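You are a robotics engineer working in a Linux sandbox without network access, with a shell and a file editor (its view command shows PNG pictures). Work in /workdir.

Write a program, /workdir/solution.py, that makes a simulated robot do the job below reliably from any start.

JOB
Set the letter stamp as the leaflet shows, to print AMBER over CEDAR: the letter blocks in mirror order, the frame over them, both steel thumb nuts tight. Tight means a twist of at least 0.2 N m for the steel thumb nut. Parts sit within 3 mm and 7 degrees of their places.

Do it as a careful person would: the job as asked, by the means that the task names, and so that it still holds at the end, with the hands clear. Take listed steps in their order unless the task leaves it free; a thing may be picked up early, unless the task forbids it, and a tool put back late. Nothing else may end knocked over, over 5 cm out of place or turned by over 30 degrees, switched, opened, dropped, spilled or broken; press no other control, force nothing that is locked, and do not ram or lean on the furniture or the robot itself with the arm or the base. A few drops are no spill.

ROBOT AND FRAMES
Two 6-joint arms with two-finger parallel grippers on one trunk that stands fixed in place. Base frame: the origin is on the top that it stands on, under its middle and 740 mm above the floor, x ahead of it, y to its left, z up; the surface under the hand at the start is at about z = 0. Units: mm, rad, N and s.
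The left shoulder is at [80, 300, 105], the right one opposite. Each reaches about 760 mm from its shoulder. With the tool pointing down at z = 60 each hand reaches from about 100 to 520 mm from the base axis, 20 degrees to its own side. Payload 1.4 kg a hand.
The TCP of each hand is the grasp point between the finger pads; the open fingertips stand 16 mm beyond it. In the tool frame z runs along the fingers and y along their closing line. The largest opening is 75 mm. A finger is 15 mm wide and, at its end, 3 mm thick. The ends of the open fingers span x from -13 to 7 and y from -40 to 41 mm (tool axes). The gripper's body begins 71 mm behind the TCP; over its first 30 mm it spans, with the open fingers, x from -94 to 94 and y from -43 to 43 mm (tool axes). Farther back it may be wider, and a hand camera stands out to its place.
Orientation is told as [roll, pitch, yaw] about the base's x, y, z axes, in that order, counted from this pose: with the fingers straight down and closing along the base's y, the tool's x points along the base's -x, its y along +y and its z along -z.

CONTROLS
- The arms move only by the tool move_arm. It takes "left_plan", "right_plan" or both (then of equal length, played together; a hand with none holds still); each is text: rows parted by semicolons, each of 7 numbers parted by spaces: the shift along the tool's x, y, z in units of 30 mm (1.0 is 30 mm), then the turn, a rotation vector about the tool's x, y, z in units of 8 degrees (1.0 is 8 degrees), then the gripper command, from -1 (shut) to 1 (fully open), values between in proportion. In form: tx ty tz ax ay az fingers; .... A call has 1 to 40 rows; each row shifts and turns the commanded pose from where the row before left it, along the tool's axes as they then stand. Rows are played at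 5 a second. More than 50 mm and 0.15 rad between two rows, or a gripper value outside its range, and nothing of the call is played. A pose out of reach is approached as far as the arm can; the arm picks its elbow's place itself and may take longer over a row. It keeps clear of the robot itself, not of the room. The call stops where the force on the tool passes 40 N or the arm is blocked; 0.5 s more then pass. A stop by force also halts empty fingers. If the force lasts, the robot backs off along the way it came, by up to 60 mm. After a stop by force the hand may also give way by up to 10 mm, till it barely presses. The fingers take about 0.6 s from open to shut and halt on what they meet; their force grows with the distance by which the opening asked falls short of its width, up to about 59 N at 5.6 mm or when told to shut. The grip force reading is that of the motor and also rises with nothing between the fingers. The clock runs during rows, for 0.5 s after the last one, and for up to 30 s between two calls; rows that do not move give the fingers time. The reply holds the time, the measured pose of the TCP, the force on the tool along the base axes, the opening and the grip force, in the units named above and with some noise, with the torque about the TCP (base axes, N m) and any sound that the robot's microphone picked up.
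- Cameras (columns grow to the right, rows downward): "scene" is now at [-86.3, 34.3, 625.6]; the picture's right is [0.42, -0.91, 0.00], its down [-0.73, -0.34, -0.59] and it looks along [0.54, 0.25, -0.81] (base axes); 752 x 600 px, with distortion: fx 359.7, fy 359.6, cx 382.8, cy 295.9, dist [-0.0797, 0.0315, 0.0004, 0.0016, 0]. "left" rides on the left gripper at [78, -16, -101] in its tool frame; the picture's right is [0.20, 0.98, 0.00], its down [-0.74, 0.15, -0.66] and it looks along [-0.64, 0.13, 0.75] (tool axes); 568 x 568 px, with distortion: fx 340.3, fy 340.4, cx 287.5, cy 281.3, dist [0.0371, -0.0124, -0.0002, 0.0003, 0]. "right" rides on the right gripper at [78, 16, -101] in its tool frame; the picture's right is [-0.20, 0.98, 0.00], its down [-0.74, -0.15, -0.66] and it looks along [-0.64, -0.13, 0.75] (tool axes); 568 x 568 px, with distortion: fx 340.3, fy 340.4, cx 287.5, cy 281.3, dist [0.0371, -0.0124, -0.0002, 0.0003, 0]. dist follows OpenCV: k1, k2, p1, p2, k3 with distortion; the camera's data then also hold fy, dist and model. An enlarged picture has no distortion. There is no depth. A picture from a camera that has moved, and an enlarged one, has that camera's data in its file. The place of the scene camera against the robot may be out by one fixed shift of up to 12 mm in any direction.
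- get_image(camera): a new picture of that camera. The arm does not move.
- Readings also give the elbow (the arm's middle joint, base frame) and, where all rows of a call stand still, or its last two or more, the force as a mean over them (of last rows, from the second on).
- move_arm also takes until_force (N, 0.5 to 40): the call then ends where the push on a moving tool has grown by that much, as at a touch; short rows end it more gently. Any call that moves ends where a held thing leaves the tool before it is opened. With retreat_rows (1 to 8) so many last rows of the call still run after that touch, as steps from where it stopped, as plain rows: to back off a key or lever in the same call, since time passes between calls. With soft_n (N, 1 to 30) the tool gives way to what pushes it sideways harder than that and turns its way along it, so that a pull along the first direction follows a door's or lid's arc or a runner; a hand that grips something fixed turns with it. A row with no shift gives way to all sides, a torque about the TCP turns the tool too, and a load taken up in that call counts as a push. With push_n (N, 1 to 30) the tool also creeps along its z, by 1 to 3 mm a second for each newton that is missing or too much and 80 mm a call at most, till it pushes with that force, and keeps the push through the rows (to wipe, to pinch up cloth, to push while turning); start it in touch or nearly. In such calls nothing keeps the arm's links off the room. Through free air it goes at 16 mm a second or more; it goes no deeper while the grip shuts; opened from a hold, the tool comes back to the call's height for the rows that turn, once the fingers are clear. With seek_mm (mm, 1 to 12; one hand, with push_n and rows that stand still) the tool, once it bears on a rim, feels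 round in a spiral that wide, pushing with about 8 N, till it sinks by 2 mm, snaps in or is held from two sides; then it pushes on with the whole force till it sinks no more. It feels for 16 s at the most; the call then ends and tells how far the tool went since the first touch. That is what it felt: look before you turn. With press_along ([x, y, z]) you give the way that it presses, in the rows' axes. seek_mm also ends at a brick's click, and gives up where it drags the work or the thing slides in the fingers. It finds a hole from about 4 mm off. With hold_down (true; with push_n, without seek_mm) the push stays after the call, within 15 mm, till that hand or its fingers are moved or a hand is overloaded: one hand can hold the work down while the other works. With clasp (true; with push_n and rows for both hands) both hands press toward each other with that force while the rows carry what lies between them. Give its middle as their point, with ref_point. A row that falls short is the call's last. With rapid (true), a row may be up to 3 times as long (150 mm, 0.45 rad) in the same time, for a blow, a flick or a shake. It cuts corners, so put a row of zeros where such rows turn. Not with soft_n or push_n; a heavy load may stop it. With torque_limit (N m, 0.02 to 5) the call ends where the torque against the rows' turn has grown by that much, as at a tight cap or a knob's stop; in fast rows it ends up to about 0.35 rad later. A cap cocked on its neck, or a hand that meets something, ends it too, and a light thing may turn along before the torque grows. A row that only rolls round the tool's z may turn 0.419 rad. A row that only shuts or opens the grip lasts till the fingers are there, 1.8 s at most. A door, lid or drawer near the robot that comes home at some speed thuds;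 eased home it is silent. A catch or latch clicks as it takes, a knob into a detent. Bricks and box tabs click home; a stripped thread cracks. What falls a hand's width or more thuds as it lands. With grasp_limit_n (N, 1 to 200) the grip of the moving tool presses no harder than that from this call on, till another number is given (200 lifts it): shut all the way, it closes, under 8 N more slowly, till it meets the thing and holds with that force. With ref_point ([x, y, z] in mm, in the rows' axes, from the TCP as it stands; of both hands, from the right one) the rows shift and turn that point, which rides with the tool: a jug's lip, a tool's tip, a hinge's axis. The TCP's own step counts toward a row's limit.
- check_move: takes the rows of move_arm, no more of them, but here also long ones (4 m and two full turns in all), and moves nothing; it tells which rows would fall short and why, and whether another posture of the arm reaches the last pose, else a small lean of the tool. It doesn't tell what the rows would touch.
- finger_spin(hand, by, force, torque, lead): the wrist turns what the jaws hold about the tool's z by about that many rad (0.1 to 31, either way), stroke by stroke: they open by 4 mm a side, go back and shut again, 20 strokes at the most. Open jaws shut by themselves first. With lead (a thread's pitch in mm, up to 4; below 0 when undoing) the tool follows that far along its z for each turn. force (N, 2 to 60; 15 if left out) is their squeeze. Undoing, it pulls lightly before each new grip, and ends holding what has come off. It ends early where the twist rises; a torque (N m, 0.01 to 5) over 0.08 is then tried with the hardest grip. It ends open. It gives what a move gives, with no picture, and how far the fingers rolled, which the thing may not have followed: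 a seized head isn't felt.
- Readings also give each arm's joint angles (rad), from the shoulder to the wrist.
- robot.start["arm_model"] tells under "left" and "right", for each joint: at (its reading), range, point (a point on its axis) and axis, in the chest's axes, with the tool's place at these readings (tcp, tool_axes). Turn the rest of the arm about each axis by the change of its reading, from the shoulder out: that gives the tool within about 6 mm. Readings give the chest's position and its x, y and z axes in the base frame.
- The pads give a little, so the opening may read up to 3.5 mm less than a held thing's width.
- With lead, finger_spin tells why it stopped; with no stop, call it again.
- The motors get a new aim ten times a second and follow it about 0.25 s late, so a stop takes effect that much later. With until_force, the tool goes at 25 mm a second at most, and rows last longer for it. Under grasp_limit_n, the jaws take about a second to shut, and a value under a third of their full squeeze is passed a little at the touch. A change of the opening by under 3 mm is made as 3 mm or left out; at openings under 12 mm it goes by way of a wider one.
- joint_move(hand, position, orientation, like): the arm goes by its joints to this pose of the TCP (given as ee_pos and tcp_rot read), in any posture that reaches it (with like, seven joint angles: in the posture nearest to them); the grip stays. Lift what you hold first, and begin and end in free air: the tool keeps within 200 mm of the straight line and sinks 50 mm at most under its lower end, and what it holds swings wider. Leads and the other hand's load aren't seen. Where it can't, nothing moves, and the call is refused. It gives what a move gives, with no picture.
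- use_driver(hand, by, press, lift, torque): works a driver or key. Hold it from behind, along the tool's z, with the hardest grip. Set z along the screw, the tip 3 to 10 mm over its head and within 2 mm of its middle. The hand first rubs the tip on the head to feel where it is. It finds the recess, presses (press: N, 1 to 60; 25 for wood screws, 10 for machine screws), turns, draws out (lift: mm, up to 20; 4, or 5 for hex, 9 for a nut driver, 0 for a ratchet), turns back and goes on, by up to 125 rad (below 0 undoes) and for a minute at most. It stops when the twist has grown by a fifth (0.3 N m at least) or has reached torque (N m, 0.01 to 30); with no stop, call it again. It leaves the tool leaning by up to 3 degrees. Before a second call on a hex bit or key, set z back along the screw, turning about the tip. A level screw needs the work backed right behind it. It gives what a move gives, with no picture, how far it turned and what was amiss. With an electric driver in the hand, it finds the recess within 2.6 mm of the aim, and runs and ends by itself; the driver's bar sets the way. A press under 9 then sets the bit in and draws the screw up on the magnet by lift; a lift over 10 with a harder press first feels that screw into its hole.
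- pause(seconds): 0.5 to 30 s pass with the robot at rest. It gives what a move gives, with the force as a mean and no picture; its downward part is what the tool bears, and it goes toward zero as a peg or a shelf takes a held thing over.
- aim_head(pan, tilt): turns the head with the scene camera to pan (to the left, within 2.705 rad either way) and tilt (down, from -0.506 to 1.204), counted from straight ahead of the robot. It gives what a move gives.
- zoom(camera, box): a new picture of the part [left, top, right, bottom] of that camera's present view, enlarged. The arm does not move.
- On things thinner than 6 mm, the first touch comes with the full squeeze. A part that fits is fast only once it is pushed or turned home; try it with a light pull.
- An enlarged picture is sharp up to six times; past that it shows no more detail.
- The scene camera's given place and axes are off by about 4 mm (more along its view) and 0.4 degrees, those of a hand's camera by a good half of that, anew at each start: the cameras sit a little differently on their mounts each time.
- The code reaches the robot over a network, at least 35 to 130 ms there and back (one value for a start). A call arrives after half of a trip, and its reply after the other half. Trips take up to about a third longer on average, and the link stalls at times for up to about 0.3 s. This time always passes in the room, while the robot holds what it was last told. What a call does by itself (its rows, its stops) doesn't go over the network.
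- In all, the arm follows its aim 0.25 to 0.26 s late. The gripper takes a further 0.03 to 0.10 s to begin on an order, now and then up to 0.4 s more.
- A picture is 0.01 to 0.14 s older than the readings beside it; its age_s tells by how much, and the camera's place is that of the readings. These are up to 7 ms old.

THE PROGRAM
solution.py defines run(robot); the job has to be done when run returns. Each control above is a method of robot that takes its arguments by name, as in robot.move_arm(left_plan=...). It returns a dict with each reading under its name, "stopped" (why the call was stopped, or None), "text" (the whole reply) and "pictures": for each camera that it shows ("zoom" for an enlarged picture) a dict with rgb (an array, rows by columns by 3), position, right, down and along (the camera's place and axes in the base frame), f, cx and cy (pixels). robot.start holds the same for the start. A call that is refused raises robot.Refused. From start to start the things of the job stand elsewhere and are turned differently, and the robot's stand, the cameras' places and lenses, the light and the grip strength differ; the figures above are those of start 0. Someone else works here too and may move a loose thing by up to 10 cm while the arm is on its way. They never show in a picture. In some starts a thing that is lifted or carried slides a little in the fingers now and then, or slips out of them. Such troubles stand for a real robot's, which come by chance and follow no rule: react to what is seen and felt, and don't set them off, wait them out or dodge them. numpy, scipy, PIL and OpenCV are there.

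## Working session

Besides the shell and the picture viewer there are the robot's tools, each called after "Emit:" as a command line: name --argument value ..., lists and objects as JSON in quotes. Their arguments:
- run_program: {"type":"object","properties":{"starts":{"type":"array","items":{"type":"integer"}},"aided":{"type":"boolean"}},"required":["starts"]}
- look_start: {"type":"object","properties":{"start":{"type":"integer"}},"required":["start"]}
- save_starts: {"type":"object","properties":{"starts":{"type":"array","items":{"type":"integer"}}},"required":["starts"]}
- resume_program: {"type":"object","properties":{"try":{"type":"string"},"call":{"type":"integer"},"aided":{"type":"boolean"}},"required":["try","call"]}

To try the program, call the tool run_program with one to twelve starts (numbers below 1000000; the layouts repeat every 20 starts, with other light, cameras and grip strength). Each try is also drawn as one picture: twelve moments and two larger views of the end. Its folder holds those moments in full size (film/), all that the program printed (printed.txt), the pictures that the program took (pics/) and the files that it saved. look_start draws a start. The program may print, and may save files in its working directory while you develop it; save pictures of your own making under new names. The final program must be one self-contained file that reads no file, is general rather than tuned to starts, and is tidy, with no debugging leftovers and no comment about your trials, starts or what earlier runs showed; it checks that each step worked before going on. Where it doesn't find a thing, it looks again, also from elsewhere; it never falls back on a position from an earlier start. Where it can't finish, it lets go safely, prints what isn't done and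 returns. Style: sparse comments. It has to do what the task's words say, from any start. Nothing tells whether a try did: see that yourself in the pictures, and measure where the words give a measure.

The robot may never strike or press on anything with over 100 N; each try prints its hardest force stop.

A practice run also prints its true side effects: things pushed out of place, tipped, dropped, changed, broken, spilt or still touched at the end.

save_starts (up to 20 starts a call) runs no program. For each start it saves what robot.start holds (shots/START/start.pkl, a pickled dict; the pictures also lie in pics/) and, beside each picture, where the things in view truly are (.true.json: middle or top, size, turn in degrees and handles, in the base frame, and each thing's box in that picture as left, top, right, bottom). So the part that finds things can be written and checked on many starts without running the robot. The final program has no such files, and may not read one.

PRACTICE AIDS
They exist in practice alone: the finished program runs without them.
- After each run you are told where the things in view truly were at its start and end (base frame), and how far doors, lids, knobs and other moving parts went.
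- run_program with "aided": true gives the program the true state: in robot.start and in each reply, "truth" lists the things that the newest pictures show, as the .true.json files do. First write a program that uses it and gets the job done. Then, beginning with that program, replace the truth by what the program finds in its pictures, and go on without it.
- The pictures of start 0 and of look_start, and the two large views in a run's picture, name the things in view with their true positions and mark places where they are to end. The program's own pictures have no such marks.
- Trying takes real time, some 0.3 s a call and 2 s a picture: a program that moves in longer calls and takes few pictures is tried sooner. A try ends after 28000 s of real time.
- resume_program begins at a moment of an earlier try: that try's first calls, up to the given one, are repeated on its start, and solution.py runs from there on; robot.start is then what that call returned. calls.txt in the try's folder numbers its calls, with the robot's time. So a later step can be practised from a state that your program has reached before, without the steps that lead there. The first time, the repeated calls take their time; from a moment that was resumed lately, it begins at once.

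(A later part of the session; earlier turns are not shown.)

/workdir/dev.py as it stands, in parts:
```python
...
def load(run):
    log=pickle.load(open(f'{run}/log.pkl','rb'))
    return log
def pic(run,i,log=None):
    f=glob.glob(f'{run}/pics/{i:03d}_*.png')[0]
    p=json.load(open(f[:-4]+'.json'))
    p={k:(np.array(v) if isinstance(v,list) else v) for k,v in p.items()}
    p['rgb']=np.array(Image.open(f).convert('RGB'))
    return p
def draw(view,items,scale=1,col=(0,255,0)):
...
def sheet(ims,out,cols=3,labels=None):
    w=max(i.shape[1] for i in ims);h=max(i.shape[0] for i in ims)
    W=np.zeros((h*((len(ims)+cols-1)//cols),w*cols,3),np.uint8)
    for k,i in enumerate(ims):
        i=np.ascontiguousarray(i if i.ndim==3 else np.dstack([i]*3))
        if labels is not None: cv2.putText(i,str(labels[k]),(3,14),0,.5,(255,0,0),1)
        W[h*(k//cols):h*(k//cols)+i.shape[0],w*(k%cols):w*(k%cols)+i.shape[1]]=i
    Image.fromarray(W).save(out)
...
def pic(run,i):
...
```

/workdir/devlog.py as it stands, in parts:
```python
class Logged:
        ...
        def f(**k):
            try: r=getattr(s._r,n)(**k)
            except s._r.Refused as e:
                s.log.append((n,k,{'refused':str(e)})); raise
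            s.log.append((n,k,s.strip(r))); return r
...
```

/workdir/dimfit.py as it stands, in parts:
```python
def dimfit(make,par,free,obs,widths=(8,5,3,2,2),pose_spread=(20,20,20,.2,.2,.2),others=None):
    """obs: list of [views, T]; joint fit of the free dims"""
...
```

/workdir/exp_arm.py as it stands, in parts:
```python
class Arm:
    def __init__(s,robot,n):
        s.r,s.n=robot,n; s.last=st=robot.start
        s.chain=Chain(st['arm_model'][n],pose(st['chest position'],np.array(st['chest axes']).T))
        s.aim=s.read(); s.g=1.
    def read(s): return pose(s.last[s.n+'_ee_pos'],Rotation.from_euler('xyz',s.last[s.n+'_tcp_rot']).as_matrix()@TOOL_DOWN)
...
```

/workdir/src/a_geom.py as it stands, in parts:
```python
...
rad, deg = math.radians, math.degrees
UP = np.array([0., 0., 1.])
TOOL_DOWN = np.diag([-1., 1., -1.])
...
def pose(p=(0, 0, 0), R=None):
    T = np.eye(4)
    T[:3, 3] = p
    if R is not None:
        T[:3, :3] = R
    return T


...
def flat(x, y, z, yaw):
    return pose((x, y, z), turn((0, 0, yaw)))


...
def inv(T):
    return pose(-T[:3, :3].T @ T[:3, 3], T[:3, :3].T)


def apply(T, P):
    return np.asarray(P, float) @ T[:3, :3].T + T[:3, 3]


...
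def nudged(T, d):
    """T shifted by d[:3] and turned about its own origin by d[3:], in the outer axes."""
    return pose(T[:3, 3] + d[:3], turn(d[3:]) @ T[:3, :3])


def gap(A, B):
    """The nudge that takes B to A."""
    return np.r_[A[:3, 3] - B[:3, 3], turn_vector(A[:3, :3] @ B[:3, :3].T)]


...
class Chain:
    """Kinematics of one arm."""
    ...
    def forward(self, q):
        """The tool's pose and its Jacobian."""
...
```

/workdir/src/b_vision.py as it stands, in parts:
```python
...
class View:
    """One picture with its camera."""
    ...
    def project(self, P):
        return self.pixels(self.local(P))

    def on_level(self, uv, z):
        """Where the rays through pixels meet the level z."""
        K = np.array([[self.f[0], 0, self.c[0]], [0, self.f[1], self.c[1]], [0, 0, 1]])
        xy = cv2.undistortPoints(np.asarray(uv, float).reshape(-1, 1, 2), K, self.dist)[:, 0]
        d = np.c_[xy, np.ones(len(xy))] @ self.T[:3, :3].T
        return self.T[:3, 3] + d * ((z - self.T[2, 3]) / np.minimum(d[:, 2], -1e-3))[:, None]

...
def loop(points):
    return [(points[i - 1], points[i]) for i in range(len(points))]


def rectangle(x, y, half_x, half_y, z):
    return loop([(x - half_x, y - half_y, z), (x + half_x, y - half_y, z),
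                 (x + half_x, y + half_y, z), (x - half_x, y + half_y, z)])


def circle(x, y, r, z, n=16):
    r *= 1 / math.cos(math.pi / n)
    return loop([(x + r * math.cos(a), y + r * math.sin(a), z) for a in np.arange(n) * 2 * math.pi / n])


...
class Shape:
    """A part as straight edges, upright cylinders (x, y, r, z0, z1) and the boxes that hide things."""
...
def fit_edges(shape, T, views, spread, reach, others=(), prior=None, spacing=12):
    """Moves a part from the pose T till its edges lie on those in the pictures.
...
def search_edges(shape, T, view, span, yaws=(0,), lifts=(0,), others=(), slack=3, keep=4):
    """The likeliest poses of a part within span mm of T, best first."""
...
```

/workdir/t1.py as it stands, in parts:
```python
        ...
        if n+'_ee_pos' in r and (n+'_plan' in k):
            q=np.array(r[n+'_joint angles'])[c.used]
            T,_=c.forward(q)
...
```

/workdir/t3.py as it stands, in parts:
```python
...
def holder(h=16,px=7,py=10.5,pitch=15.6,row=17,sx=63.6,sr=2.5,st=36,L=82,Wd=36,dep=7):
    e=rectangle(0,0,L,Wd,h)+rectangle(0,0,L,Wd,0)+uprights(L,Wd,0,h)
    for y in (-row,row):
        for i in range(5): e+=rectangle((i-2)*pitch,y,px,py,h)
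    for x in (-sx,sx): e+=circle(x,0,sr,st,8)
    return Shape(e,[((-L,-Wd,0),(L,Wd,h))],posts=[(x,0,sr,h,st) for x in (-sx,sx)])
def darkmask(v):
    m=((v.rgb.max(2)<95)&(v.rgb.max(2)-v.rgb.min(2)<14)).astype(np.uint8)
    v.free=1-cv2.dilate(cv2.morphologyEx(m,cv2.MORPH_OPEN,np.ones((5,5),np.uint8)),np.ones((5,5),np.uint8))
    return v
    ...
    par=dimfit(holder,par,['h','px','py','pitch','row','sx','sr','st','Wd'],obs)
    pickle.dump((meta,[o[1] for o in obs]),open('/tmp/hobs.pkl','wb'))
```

View /tmp/a.png

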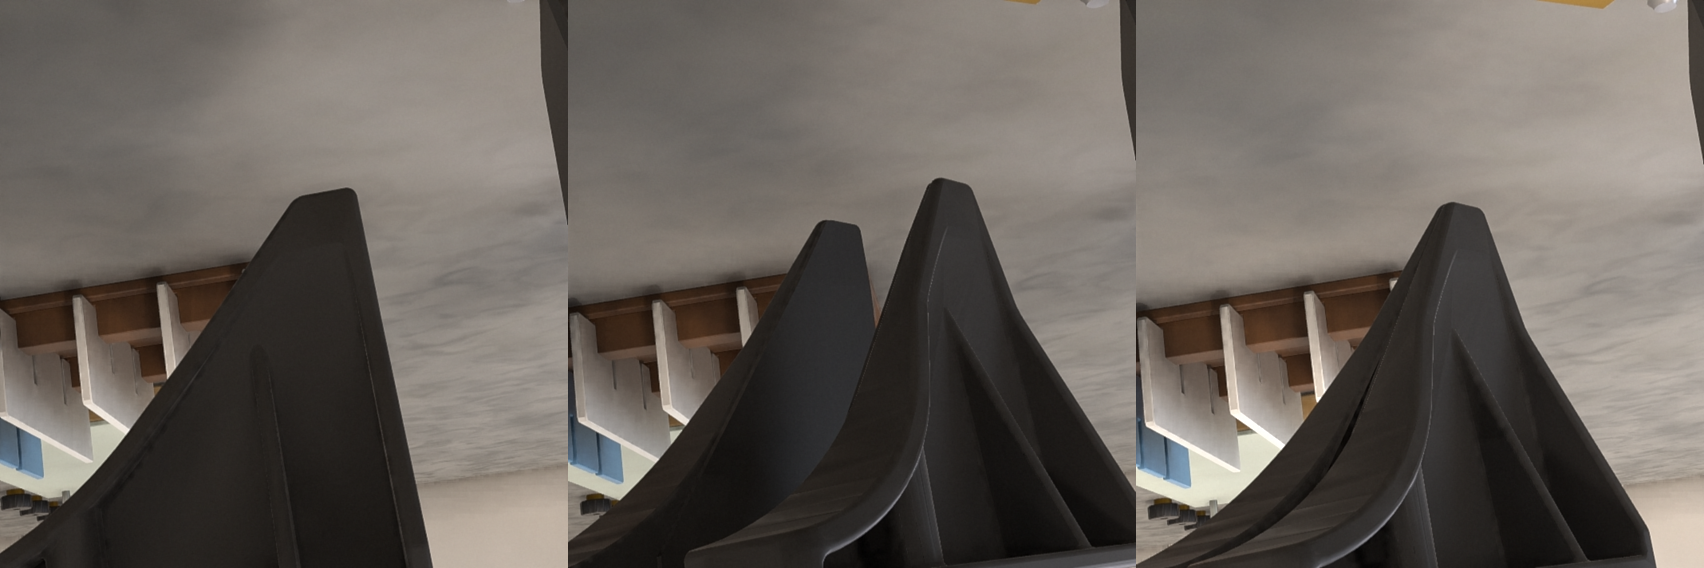

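```bash
cd /workdir; cat > t7.py <<'E'
exec(open('src/a_geom.py').read()+open('src/b_vision.py').read()+open('dimfit.py').read())
from dev import *
log=load('runs/009_start14')
for i,l in enumerate(log[:20]):
    if l[0]=='move_arm':
        extra=[x for x in l[2]['text'].split('\n') if not x.startswith(('left','right','chest','head','clock'))]
        if extra: print(i,l[2]['stopped'],extra)
p=json.load(open('runs/003_start13/pics/008_zoom.json')); p['rgb']=np.array(Image.open('runs/003_start13/pics/008_zoom.png').convert('RGB'))
v=View(p)
G=flat(394,-23,0,rad(-89))
print('tray',apply(inv(G),v.on_level([(83,160),(668,150),(740,435),(50,455)],12)))
print('frame',apply(inv(G),v.on_level([(119,160),(412,157),(420,243),(111,249),(141,206),(389,200),(193,169),(339,166),(341,186),(191,190)],24)))
print('letters',apply(inv(G),v.on_level([(129,288),(388,281),(644,277),(125,362),(661,349)],32)))
print('nuts',apply(inv(G),v.on_level([(493,200),(604,197)],22)))
E
python3 t7.py
```

```text
tray [[-156.26  104.6    12.  ]
 [ 158.33  106.63   12.  ]
 [ 161.15  -68.83   12.  ]
 [-153.32  -73.99   12.  ]]
frame [[-134.96   93.51   24.  ]
 [  19.11   93.09   24.  ]
 [  20.07   35.51   24.  ]
 [-134.     34.25   24.  ]
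 [-121.1    61.87   24.  ]
 [   5.76   63.78   24.  ]
 [ -95.77   86.58   24.  ]
 [ -19.44   87.41   24.  ]
 [ -18.67   73.62   24.  ]
 [ -96.1    72.18   24.  ]]
letters [[-121.96    3.92   32.  ]
 [   2.65    6.05   32.  ]
 [ 126.53    6.42   32.  ]
 [-120.47  -38.34   32.  ]
 [ 127.73  -35.25   32.  ]]
nuts [[ 59.37  64.6   22.  ]
 [116.75  65.67  22.  ]]
```

```bash
cd /workdir; cat > t8.py <<'E'
exec(open('t3.py').read().split("if __name__")[0])
log=load('runs/009_start14')
for i,l in enumerate(log[:16]):
    if l[0]=='move_arm' and 'left_plan' in l[1]: print(i,l[2]['stopped'],l[2]['left_tcp_rot'],l[2]['left_ee_pos'],[k for k in l[2] if not k.startswith(('left_','right_','chest','head'))], l[1]['left_plan'].count(';'))
def letter_edges(x,y,z,wx,fy,by,h1,h2):
    prof=[(-fy,0),(fy,0),(fy,h1),(by,h1),(by,h2),(-by,h2),(-by,h1),(-fy,h1)]
    e=[]
    for s in (-wx,wx): e+=loop([(x+s,y+a,z+b) for a,b in prof])
    e+=[((x-wx,y+a,z+b),(x+wx,y+a,z+b)) for a,b in prof]
    return e,[((x-wx,y-fy,z),(x+wx,y+fy,z+h1)),((x-wx,y-by,z),(x+wx,y+by,z+h2))]
def group(wx=6.5,fy=10,by=8,h1=7,h2=24.5,dy=44,tx=158,ty0=77,ty1=100,th=12,fx=58,fyy=58,fl=78,fw=29.5,fz=24,ft=6,wl=38.5,ww=8,wr=17,hr=3.5,hx=64,n1=58,n2=116,ny=58,nr=13,nz=22,nb=11,nh=3,pitch=42,tb=0):
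    e=[];b=[]
    for r in (0,-dy):
        for i in range(7):
            ee,bb=letter_edges((i-3)*pitch,r,6,wx,fy,by,h1,h2); e+=ee;b+=bb
    cy,hy=(ty1-ty0)/2,(ty1+ty0)/2
    e+=rectangle(0,cy,tx,hy,th)+rectangle(0,cy,tx,hy,tb); b.append(((-tx,-ty0,tb),(tx,ty1,5)))
    e+=rectangle(-fx,fyy,fl,fw,fz)+rectangle(-fx,fyy,fl,fw,fz-ft); b.append(((-fx-fl,fyy-fw,fz-ft),(-fx+fl,fyy+fw,fz)))
    for s in (-1,1): e+=rectangle(-fx,fyy+s*wr,wl,ww,fz)+circle(-fx+s*hx,fyy,hr,fz,10)
    for n in (n1,n2): e+=circle(n,ny,nr,nz,16)+circle(n,ny,nh,nz,8); b.append(((n-9,ny-9,nb),(n+9,ny+9,nz)))
    return Shape(e,b,posts=[(n,ny,nr,nb,nz) for n in (n1,n2)],rims=[(n,ny) for n in (n1,n2)])
if __name__=='__main__':
    S=group(); obs=[];ims=[];meta=[]
    for run,C in (('runs/005_start13',(394.3,-23,-89)),('runs/005_start16',(411.2,15,-91)),('runs/005_start14',(390.7,57,-88.5))):
        log=load(run); T0=flat(C[0],C[1],0,rad(C[2]))
        vs=[View(pic(run,i)) for i in (4,5,6)]
        c=search_edges(S,T0,vs[0],20)
        F=max((fit_edges(S,U,vs,[15,15,8,.01,.01,.03],5) for U in c),key=lambda f:f.support)
        print('scene',gap(F.T,T0)[:3],np.degrees(gap(F.T,T0)[3:]),F.support); obs.append([vs,F.T]); meta.append((run,'scene',4))
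        n='left'
        for i in [i for i,l in enumerate(log) if l[0]=='get_image' and l[1]['camera']==n][6:12]:
            v=darkmask(View(pic(run,i))); z=darkmask(View(pic(run,i+1)))
            c=search_edges(S,T0,v,25,yaws=np.radians([-3,0,3]),lifts=(0,8,16),keep=6)
            F=max((fit_edges(S,U,[v],[15,15,15,.1,.1,.1],6) for U in c),key=lambda f:f.support)
            F=fit_edges(S,F.T,[v,z],[15,15,15,.1,.1,.1],2)
            r=log[i-1][2]; M=pose(r[n+'_ee_pos'],Rotation.from_euler('xyz',r[n+'_tcp_rot']).as_matrix()@TOOL_DOWN)
            g=gap(T0@inv(F.T)@M,M)
            print(run[-2:],n,i,g[:3],np.degrees(g[3:]),round(F.support,2),F.count)
            obs.append([[v,z],F.T]); meta.append((run,n,i))
    import inspect
    par={k:v.default for k,v in inspect.signature(group).parameters.items()}
    par=dimfit(group,par,[k for k in par if k not in('pitch',)],obs,widths=(8,6,4,3,2))
    S=group(**par)
    pickle.dump((par,meta,[o[1] for o in obs]),open('/tmp/gobs.pkl','wb'))
    sheet([draw(obs[0][0][0],[(S,obs[0][1])],1.25),draw(obs[0][0][2],[(S,obs[0][1])],1.25),draw(obs[2][0][1],[(S,obs[2][1])],1.3),draw(obs[6][0][0],[(S,obs[6][1])],1.3)],'/tmp/a.png',2)
E
python3 t8.py
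```

```text
1 None [0.0, -0.004, 0.0] [331.1, 300.5, 150.7] ['stopped', 'text', 'clock', "left joints allow a turn about the tool's z of", 'truth', 'pictures'] 4
2 None [-0.009, -0.002, -0.007] [219.3, 200.0, 151.3] ['stopped', 'text', 'clock', "left joints allow a turn about the tool's z of", 'truth', 'pictures'] 6
5 None [-0.005, 0.007, -0.007] [196.8, 77.2, 81.1] ['stopped', 'text', 'clock', "left joints allow a turn about the tool's z of", 'truth', 'pictures'] 6
7 None [-0.005, 0.007, -0.007] [197.0, 77.1, 81.2] ['stopped', 'text', 'clock', "left joints allow a turn about the tool's z of", 'truth', 'pictures'] 4
10 None [-0.002, 0.0, -1.011] [199.6, 74.7, 80.2] ['stopped', 'text', 'clock', 'left hand out of reach, approached as far as the arm can', "left joints allow a turn about the tool's z of", 'truth', 'pictures'] 15
13 None [-0.002, 0.002, -1.014] [199.5, 75.3, 79.7] ['stopped', 'text', 'clock', "left joints allow a turn about the tool's z of", 'truth', 'pictures'] 4
scene [ 8.58 -0.67 -6.42] [ 0.   -0.37  0.84] 0.8064208370315998
13 left 35 [-4.98 -9.16  2.49] [ 0.21 -4.23  1.25] 0.72 745
13 left 39 [ -3.77 -12.29   1.99] [ 0.06 -3.05  1.14] 0.7 741
13 left 43 [ -1.58 -12.85  -0.28] [ 0.21 -3.65  1.14] 0.73 834
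13 left 47 [  1.27 -10.54  -2.16] [ 0.35 -4.24  1.11] 0.71 836
13 left 51 [ 4.09 -7.01  0.04] [ 0.4  -3.09  0.99] 0.69 688
13 left 55 [-1.9  -9.87  0.35] [ 0.21 -3.57  1.35] 0.69 871
scene [-6.85 -3.78  4.66] [ 0.39 -0.36  0.02] 0.8197842260435171
16 left 35 [-4.85  1.96 -5.6 ] [ 0.76 -0.02 -0.24] 0.65 714
16 left 39 [-1.18  0.57 -4.22] [ 0.11  1.4  -0.48] 0.66 717
16 left 43 [-0.85  0.54 -3.71] [ 0.22  1.38 -0.23] 0.69 748
16 left 47 [ 0.73  0.61 -4.1 ] [-0.15  1.18 -0.27] 0.67 722
16 left 51 [ 0.99  2.65 -4.71] [-0.49  0.69 -0.62] 0.66 671
16 left 55 [-2.03 -0.71 -6.02] [0.33 1.39 0.07] 0.68 755
scene [-2.68  5.35 -2.4 ] [ 0.24 -0.54  0.51] 0.7718535919607222
14 left 35 [-2.53 -9.73  0.91] [-1.41 -1.73 -0.51] 0.72 705
14 left 39 [-1.49 -8.62  0.45] [-1.58 -1.83 -0.72] 0.69 669
14 left 43 [-0.27 -5.21 -0.95] [-1.59 -2.16 -0.62] 0.73 678
14 left 47 [-1.97 -2.58 -0.3 ] [-1.25 -2.23 -0.58] 0.68 658
14 left 51 [-3.04 -1.78  0.63] [-1.68 -1.62 -0.68] 0.73 603
14 left 55 [ 1.02 -5.9  -0.88] [-1.54 -2.1  -0.39] 0.63 718
8 {'wx': 6.48, 'fy': 9.92, 'by': 7.57, 'h1': 7.83, 'h2': 23.52, 'dy': 43.96, 'tx': 158.86, 'ty0': 76.9, 'ty1': 99.65, 'th': 10.41, 'fx': 59.57, 'fyy': 58.33, 'fl': 77.97, 'fw': 29.52, 'fz': 22.81, 'ft': 5.53, 'wl': 38.38, 'ww': 8.22, 'wr': 17.03, 'hr': 3.17, 'hx': 63.91, 'n1': 58.33, 'n2': 116.45, 'ny': 57.98, 'nr': 12.32, 'nz': 20.85, 'nb': 10.02, 'nh': 2.95, 'tb': -0.13} 0.898
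6 {'wx': 6.5, 'fy': 10.01, 'by': 7.47, 'h1': 8.22, 'h2': 23.35, 'dy': 43.95, 'tx': 159.92, 'ty0': 77.16, 'ty1': 100.47, 'th': 9.3, 'fx': 59.96, 'fyy': 58.29, 'fl': 78.09, 'fw': 29.59, 'fz': 22.89, 'ft': 5.64, 'wl': 38.64, 'ww': 8.24, 'wr': 17.03, 'hr': 3.29, 'hx': 64.0, 'n1': 58.04, 'n2': 116.05, 'ny': 57.85, 'nr': 12.34, 'nz': 21.02, 'nb': 10.23, 'nh': 2.97, 'tb': 0.05} 0.922
4 {'wx': 6.51, 'fy': 10.04, 'by': 7.48, 'h1': 8.15, 'h2': 23.15, 'dy': 43.98, 'tx': 159.91, 'ty0': 77.31, 'ty1': 100.5, 'th': 9.45, 'fx': 59.99, 'fyy': 58.25, 'fl': 78.08, 'fw': 29.62, 'fz': 22.85, 'ft': 5.52, 'wl': 38.69, 'ww': 8.23, 'wr': 17.04, 'hr': 3.29, 'hx': 63.99, 'n1': 58.02, 'n2': 116.06, 'ny': 57.95, 'nr': 12.25, 'nz': 21.11, 'nb': 10.18, 'nh': 3.02, 'tb': -0.02} 0.895
3 {'wx': 6.51, 'fy': 10.05, 'by': 7.48, 'h1': 8.11, 'h2': 23.09, 'dy': 43.99, 'tx': 159.77, 'ty0': 77.5, 'ty1': 100.16, 'th': 9.93, 'fx': 60.0, 'fyy': 58.26, 'fl': 78.08, 'fw': 29.65, 'fz': 22.84, 'ft': 5.45, 'wl': 38.68, 'ww': 8.22, 'wr': 17.06, 'hr': 3.28, 'hx': 64.01, 'n1': 58.0, 'n2': 116.04, 'ny': 58.05, 'nr': 12.18, 'nz': 21.17, 'nb': 10.06, 'nh': 3.04, 'tb': 0.43} 0.863
2 {'wx': 6.51, 'fy': 10.05, 'by': 7.48, 'h1': 8.1, 'h2': 23.07, 'dy': 43.99, 'tx': 159.69, 'ty0': 77.63, 'ty1': 99.86, 'th': 10.19, 'fx': 60.01, 'fyy': 58.26, 'fl': 78.07, 'fw': 29.65, 'fz': 22.81, 'ft': 5.44, 'wl': 38.68, 'ww': 8.21, 'wr': 17.06, 'hr': 3.28, 'hx': 64.03, 'n1': 58.02, 'n2': 116.01, 'ny': 58.02, 'nr': 12.11, 'nz': 21.26, 'nb': 9.99, 'nh': 3.04, 'tb': 0.72} 0.832
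```

```bash
cd /workdir; cat > t9.py <<'E'
exec(open('t8.py').read().split("if __name__")[0].split("log=load('runs/009")[0])
src=open('t8.py').read(); exec(src[src.index('def letter_edges'):src.index('if __name__')])
hm,hT=pickle.load(open('/tmp/hobs.pkl','rb')); par,gm,gT=pickle.load(open('/tmp/gobs.pkl','rb'))
SH=holder(h=16,sx=64,sr=3,st=35,pitch=15.63,row=17.03); SG=group(**par)
W={'13':((259,16,88.4),(394.3,-23,-89)),'16':((255,16,-94),(411.2,15,-91)),'14':((203,-4,-36),(390.7,57,-88.5))}
def skew(v): return np.array([[0,-v[2],v[1]],[v[2],0,-v[0]],[-v[1],v[0],0]])
for key in W:
  run='runs/005_start'+key; log=load(run); st=log[0][2]
  for n in ('left','right'):
    ch=Chain(st['arm_model'][n],pose(st['chest position'],np.array(st['chest axes']).T))
    rows=[]
    for meta,Ts,S,k in ((hm,hT,SH,0),(gm,gT,SG,1)):
      for m,T in zip(meta,Ts):
        if m[0]!=run or m[1]!=n: continue
        i=m[2]; v=darkmask(View(pic(run,i))); z=darkmask(View(pic(run,i+1)))
        F=fit_edges(S,T,[v,z],[15,15,15,.1,.1,.1],2)
        if k==0 and F.support<.84: continue
        r=log[i-1][2]; M=pose(r[n+'_ee_pos'],Rotation.from_euler('xyz',r[n+'_tcp_rot']).as_matrix()@TOOL_DOWN)
        T0=flat(*W[key][k][:2],0,rad(W[key][k][2])); e=gap(T0@inv(F.T)@M,M)
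        q=np.array(r[n+'_joint angles'])[ch.used]; _,J=ch.forward(q); R=M[:3,:3]
        sag=J[:,1:4]*(-J[2,1:4]-0)/400
        O=np.zeros((6,6)); 
        O[:2,3*k:3*k+2]=np.eye(2); O[:3,3*k+2]=np.cross(UP,M[:3,3]-T0[:3,3]); O[5,3*k+2]=1
        A=np.c_[J,sag,np.r_[np.eye(3),np.zeros((3,3))],np.r_[R,np.zeros((3,3))],np.r_[np.cross((R@np.eye(3)).T,-R@[78,0,-101]).T,R],O]
        rows.append((A,e,k,i))
    sd=np.r_[[rad(2)]*6,[rad(1)]*3,[1,1,1],[3,3,3],[rad(.25)]*3,[.3,.3,rad(.3)]*2]
    w=1/np.array([.8,.8,.6,rad(.25),rad(.25),rad(.25)])
    A=np.vstack([a*w[:,None] for a,*_ in rows]+[np.diag(1/sd)]); b=np.r_[np.concatenate([e*w for _,e,*_ in rows]),np.zeros(len(sd))]
    x=np.linalg.lstsq(A,b,rcond=None)[0]
    res=np.array([e-a@x for a,e,*_ in rows]); res[:,3:]*=57.3
    print(key,n,len(rows),'joints',np.degrees(x[:6]),'sag',np.degrees(x[6:9]),'base',x[9:12],'mount',x[12:15],np.degrees(x[15:18]),'rms',np.sqrt((res**2).mean(0)))
    # fingertips
    i=rows[0][3]; z=View(pic(run,i+1)); r=log[i-1][2]; M=pose(r[n+'_ee_pos'],Rotation.from_euler('xyz',r[n+'_tcp_rot']).as_matrix()@TOOL_DOWN)
    C=inv(M)@z.T; z.T=nudged(C,np.r_[x[12:15],x[15:18]]); 
    im=cv2.resize(np.clip(z.rgb*1.5,0,255).astype(np.uint8),None,fx=2,fy=2)
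    for sgn in (-1,1):
        for xx in (-10,-5,0,5,10):
            for zz in (16,6,-4):
                u=z.project(np.array([xx,sgn*r[n+'_width']/2,zz]))*2+.5; cv2.circle(im,tuple(np.rint(u).astype(int)),2,(0,255,0) if xx else (255,0,0),-1)
    globals().setdefault('ims',[]).append(im[700:1136,250:1000])
sheet(ims,'/tmp/a.png',2)
E
python3 t9.py
```

```text
Traceback (most recent call last):
  File "/workdir/t9.py", line 1, in <module>
    exec(open('t8.py').read().split("if __name__")[0].split("log=load('runs/009")[0])
    ~~~~^^^^^^^^^^^^^^^^^^^^^^^^^^^^^^^^^^^^^^^^^^^^^^^^^^^^^^^^^^^^^^^^^^^^^^^^^^^^^
  File "<string>", line 1
    exec(open('t3.py').read().split("
                                    ^
SyntaxError: unterminated string literal (detected at line 1)
```

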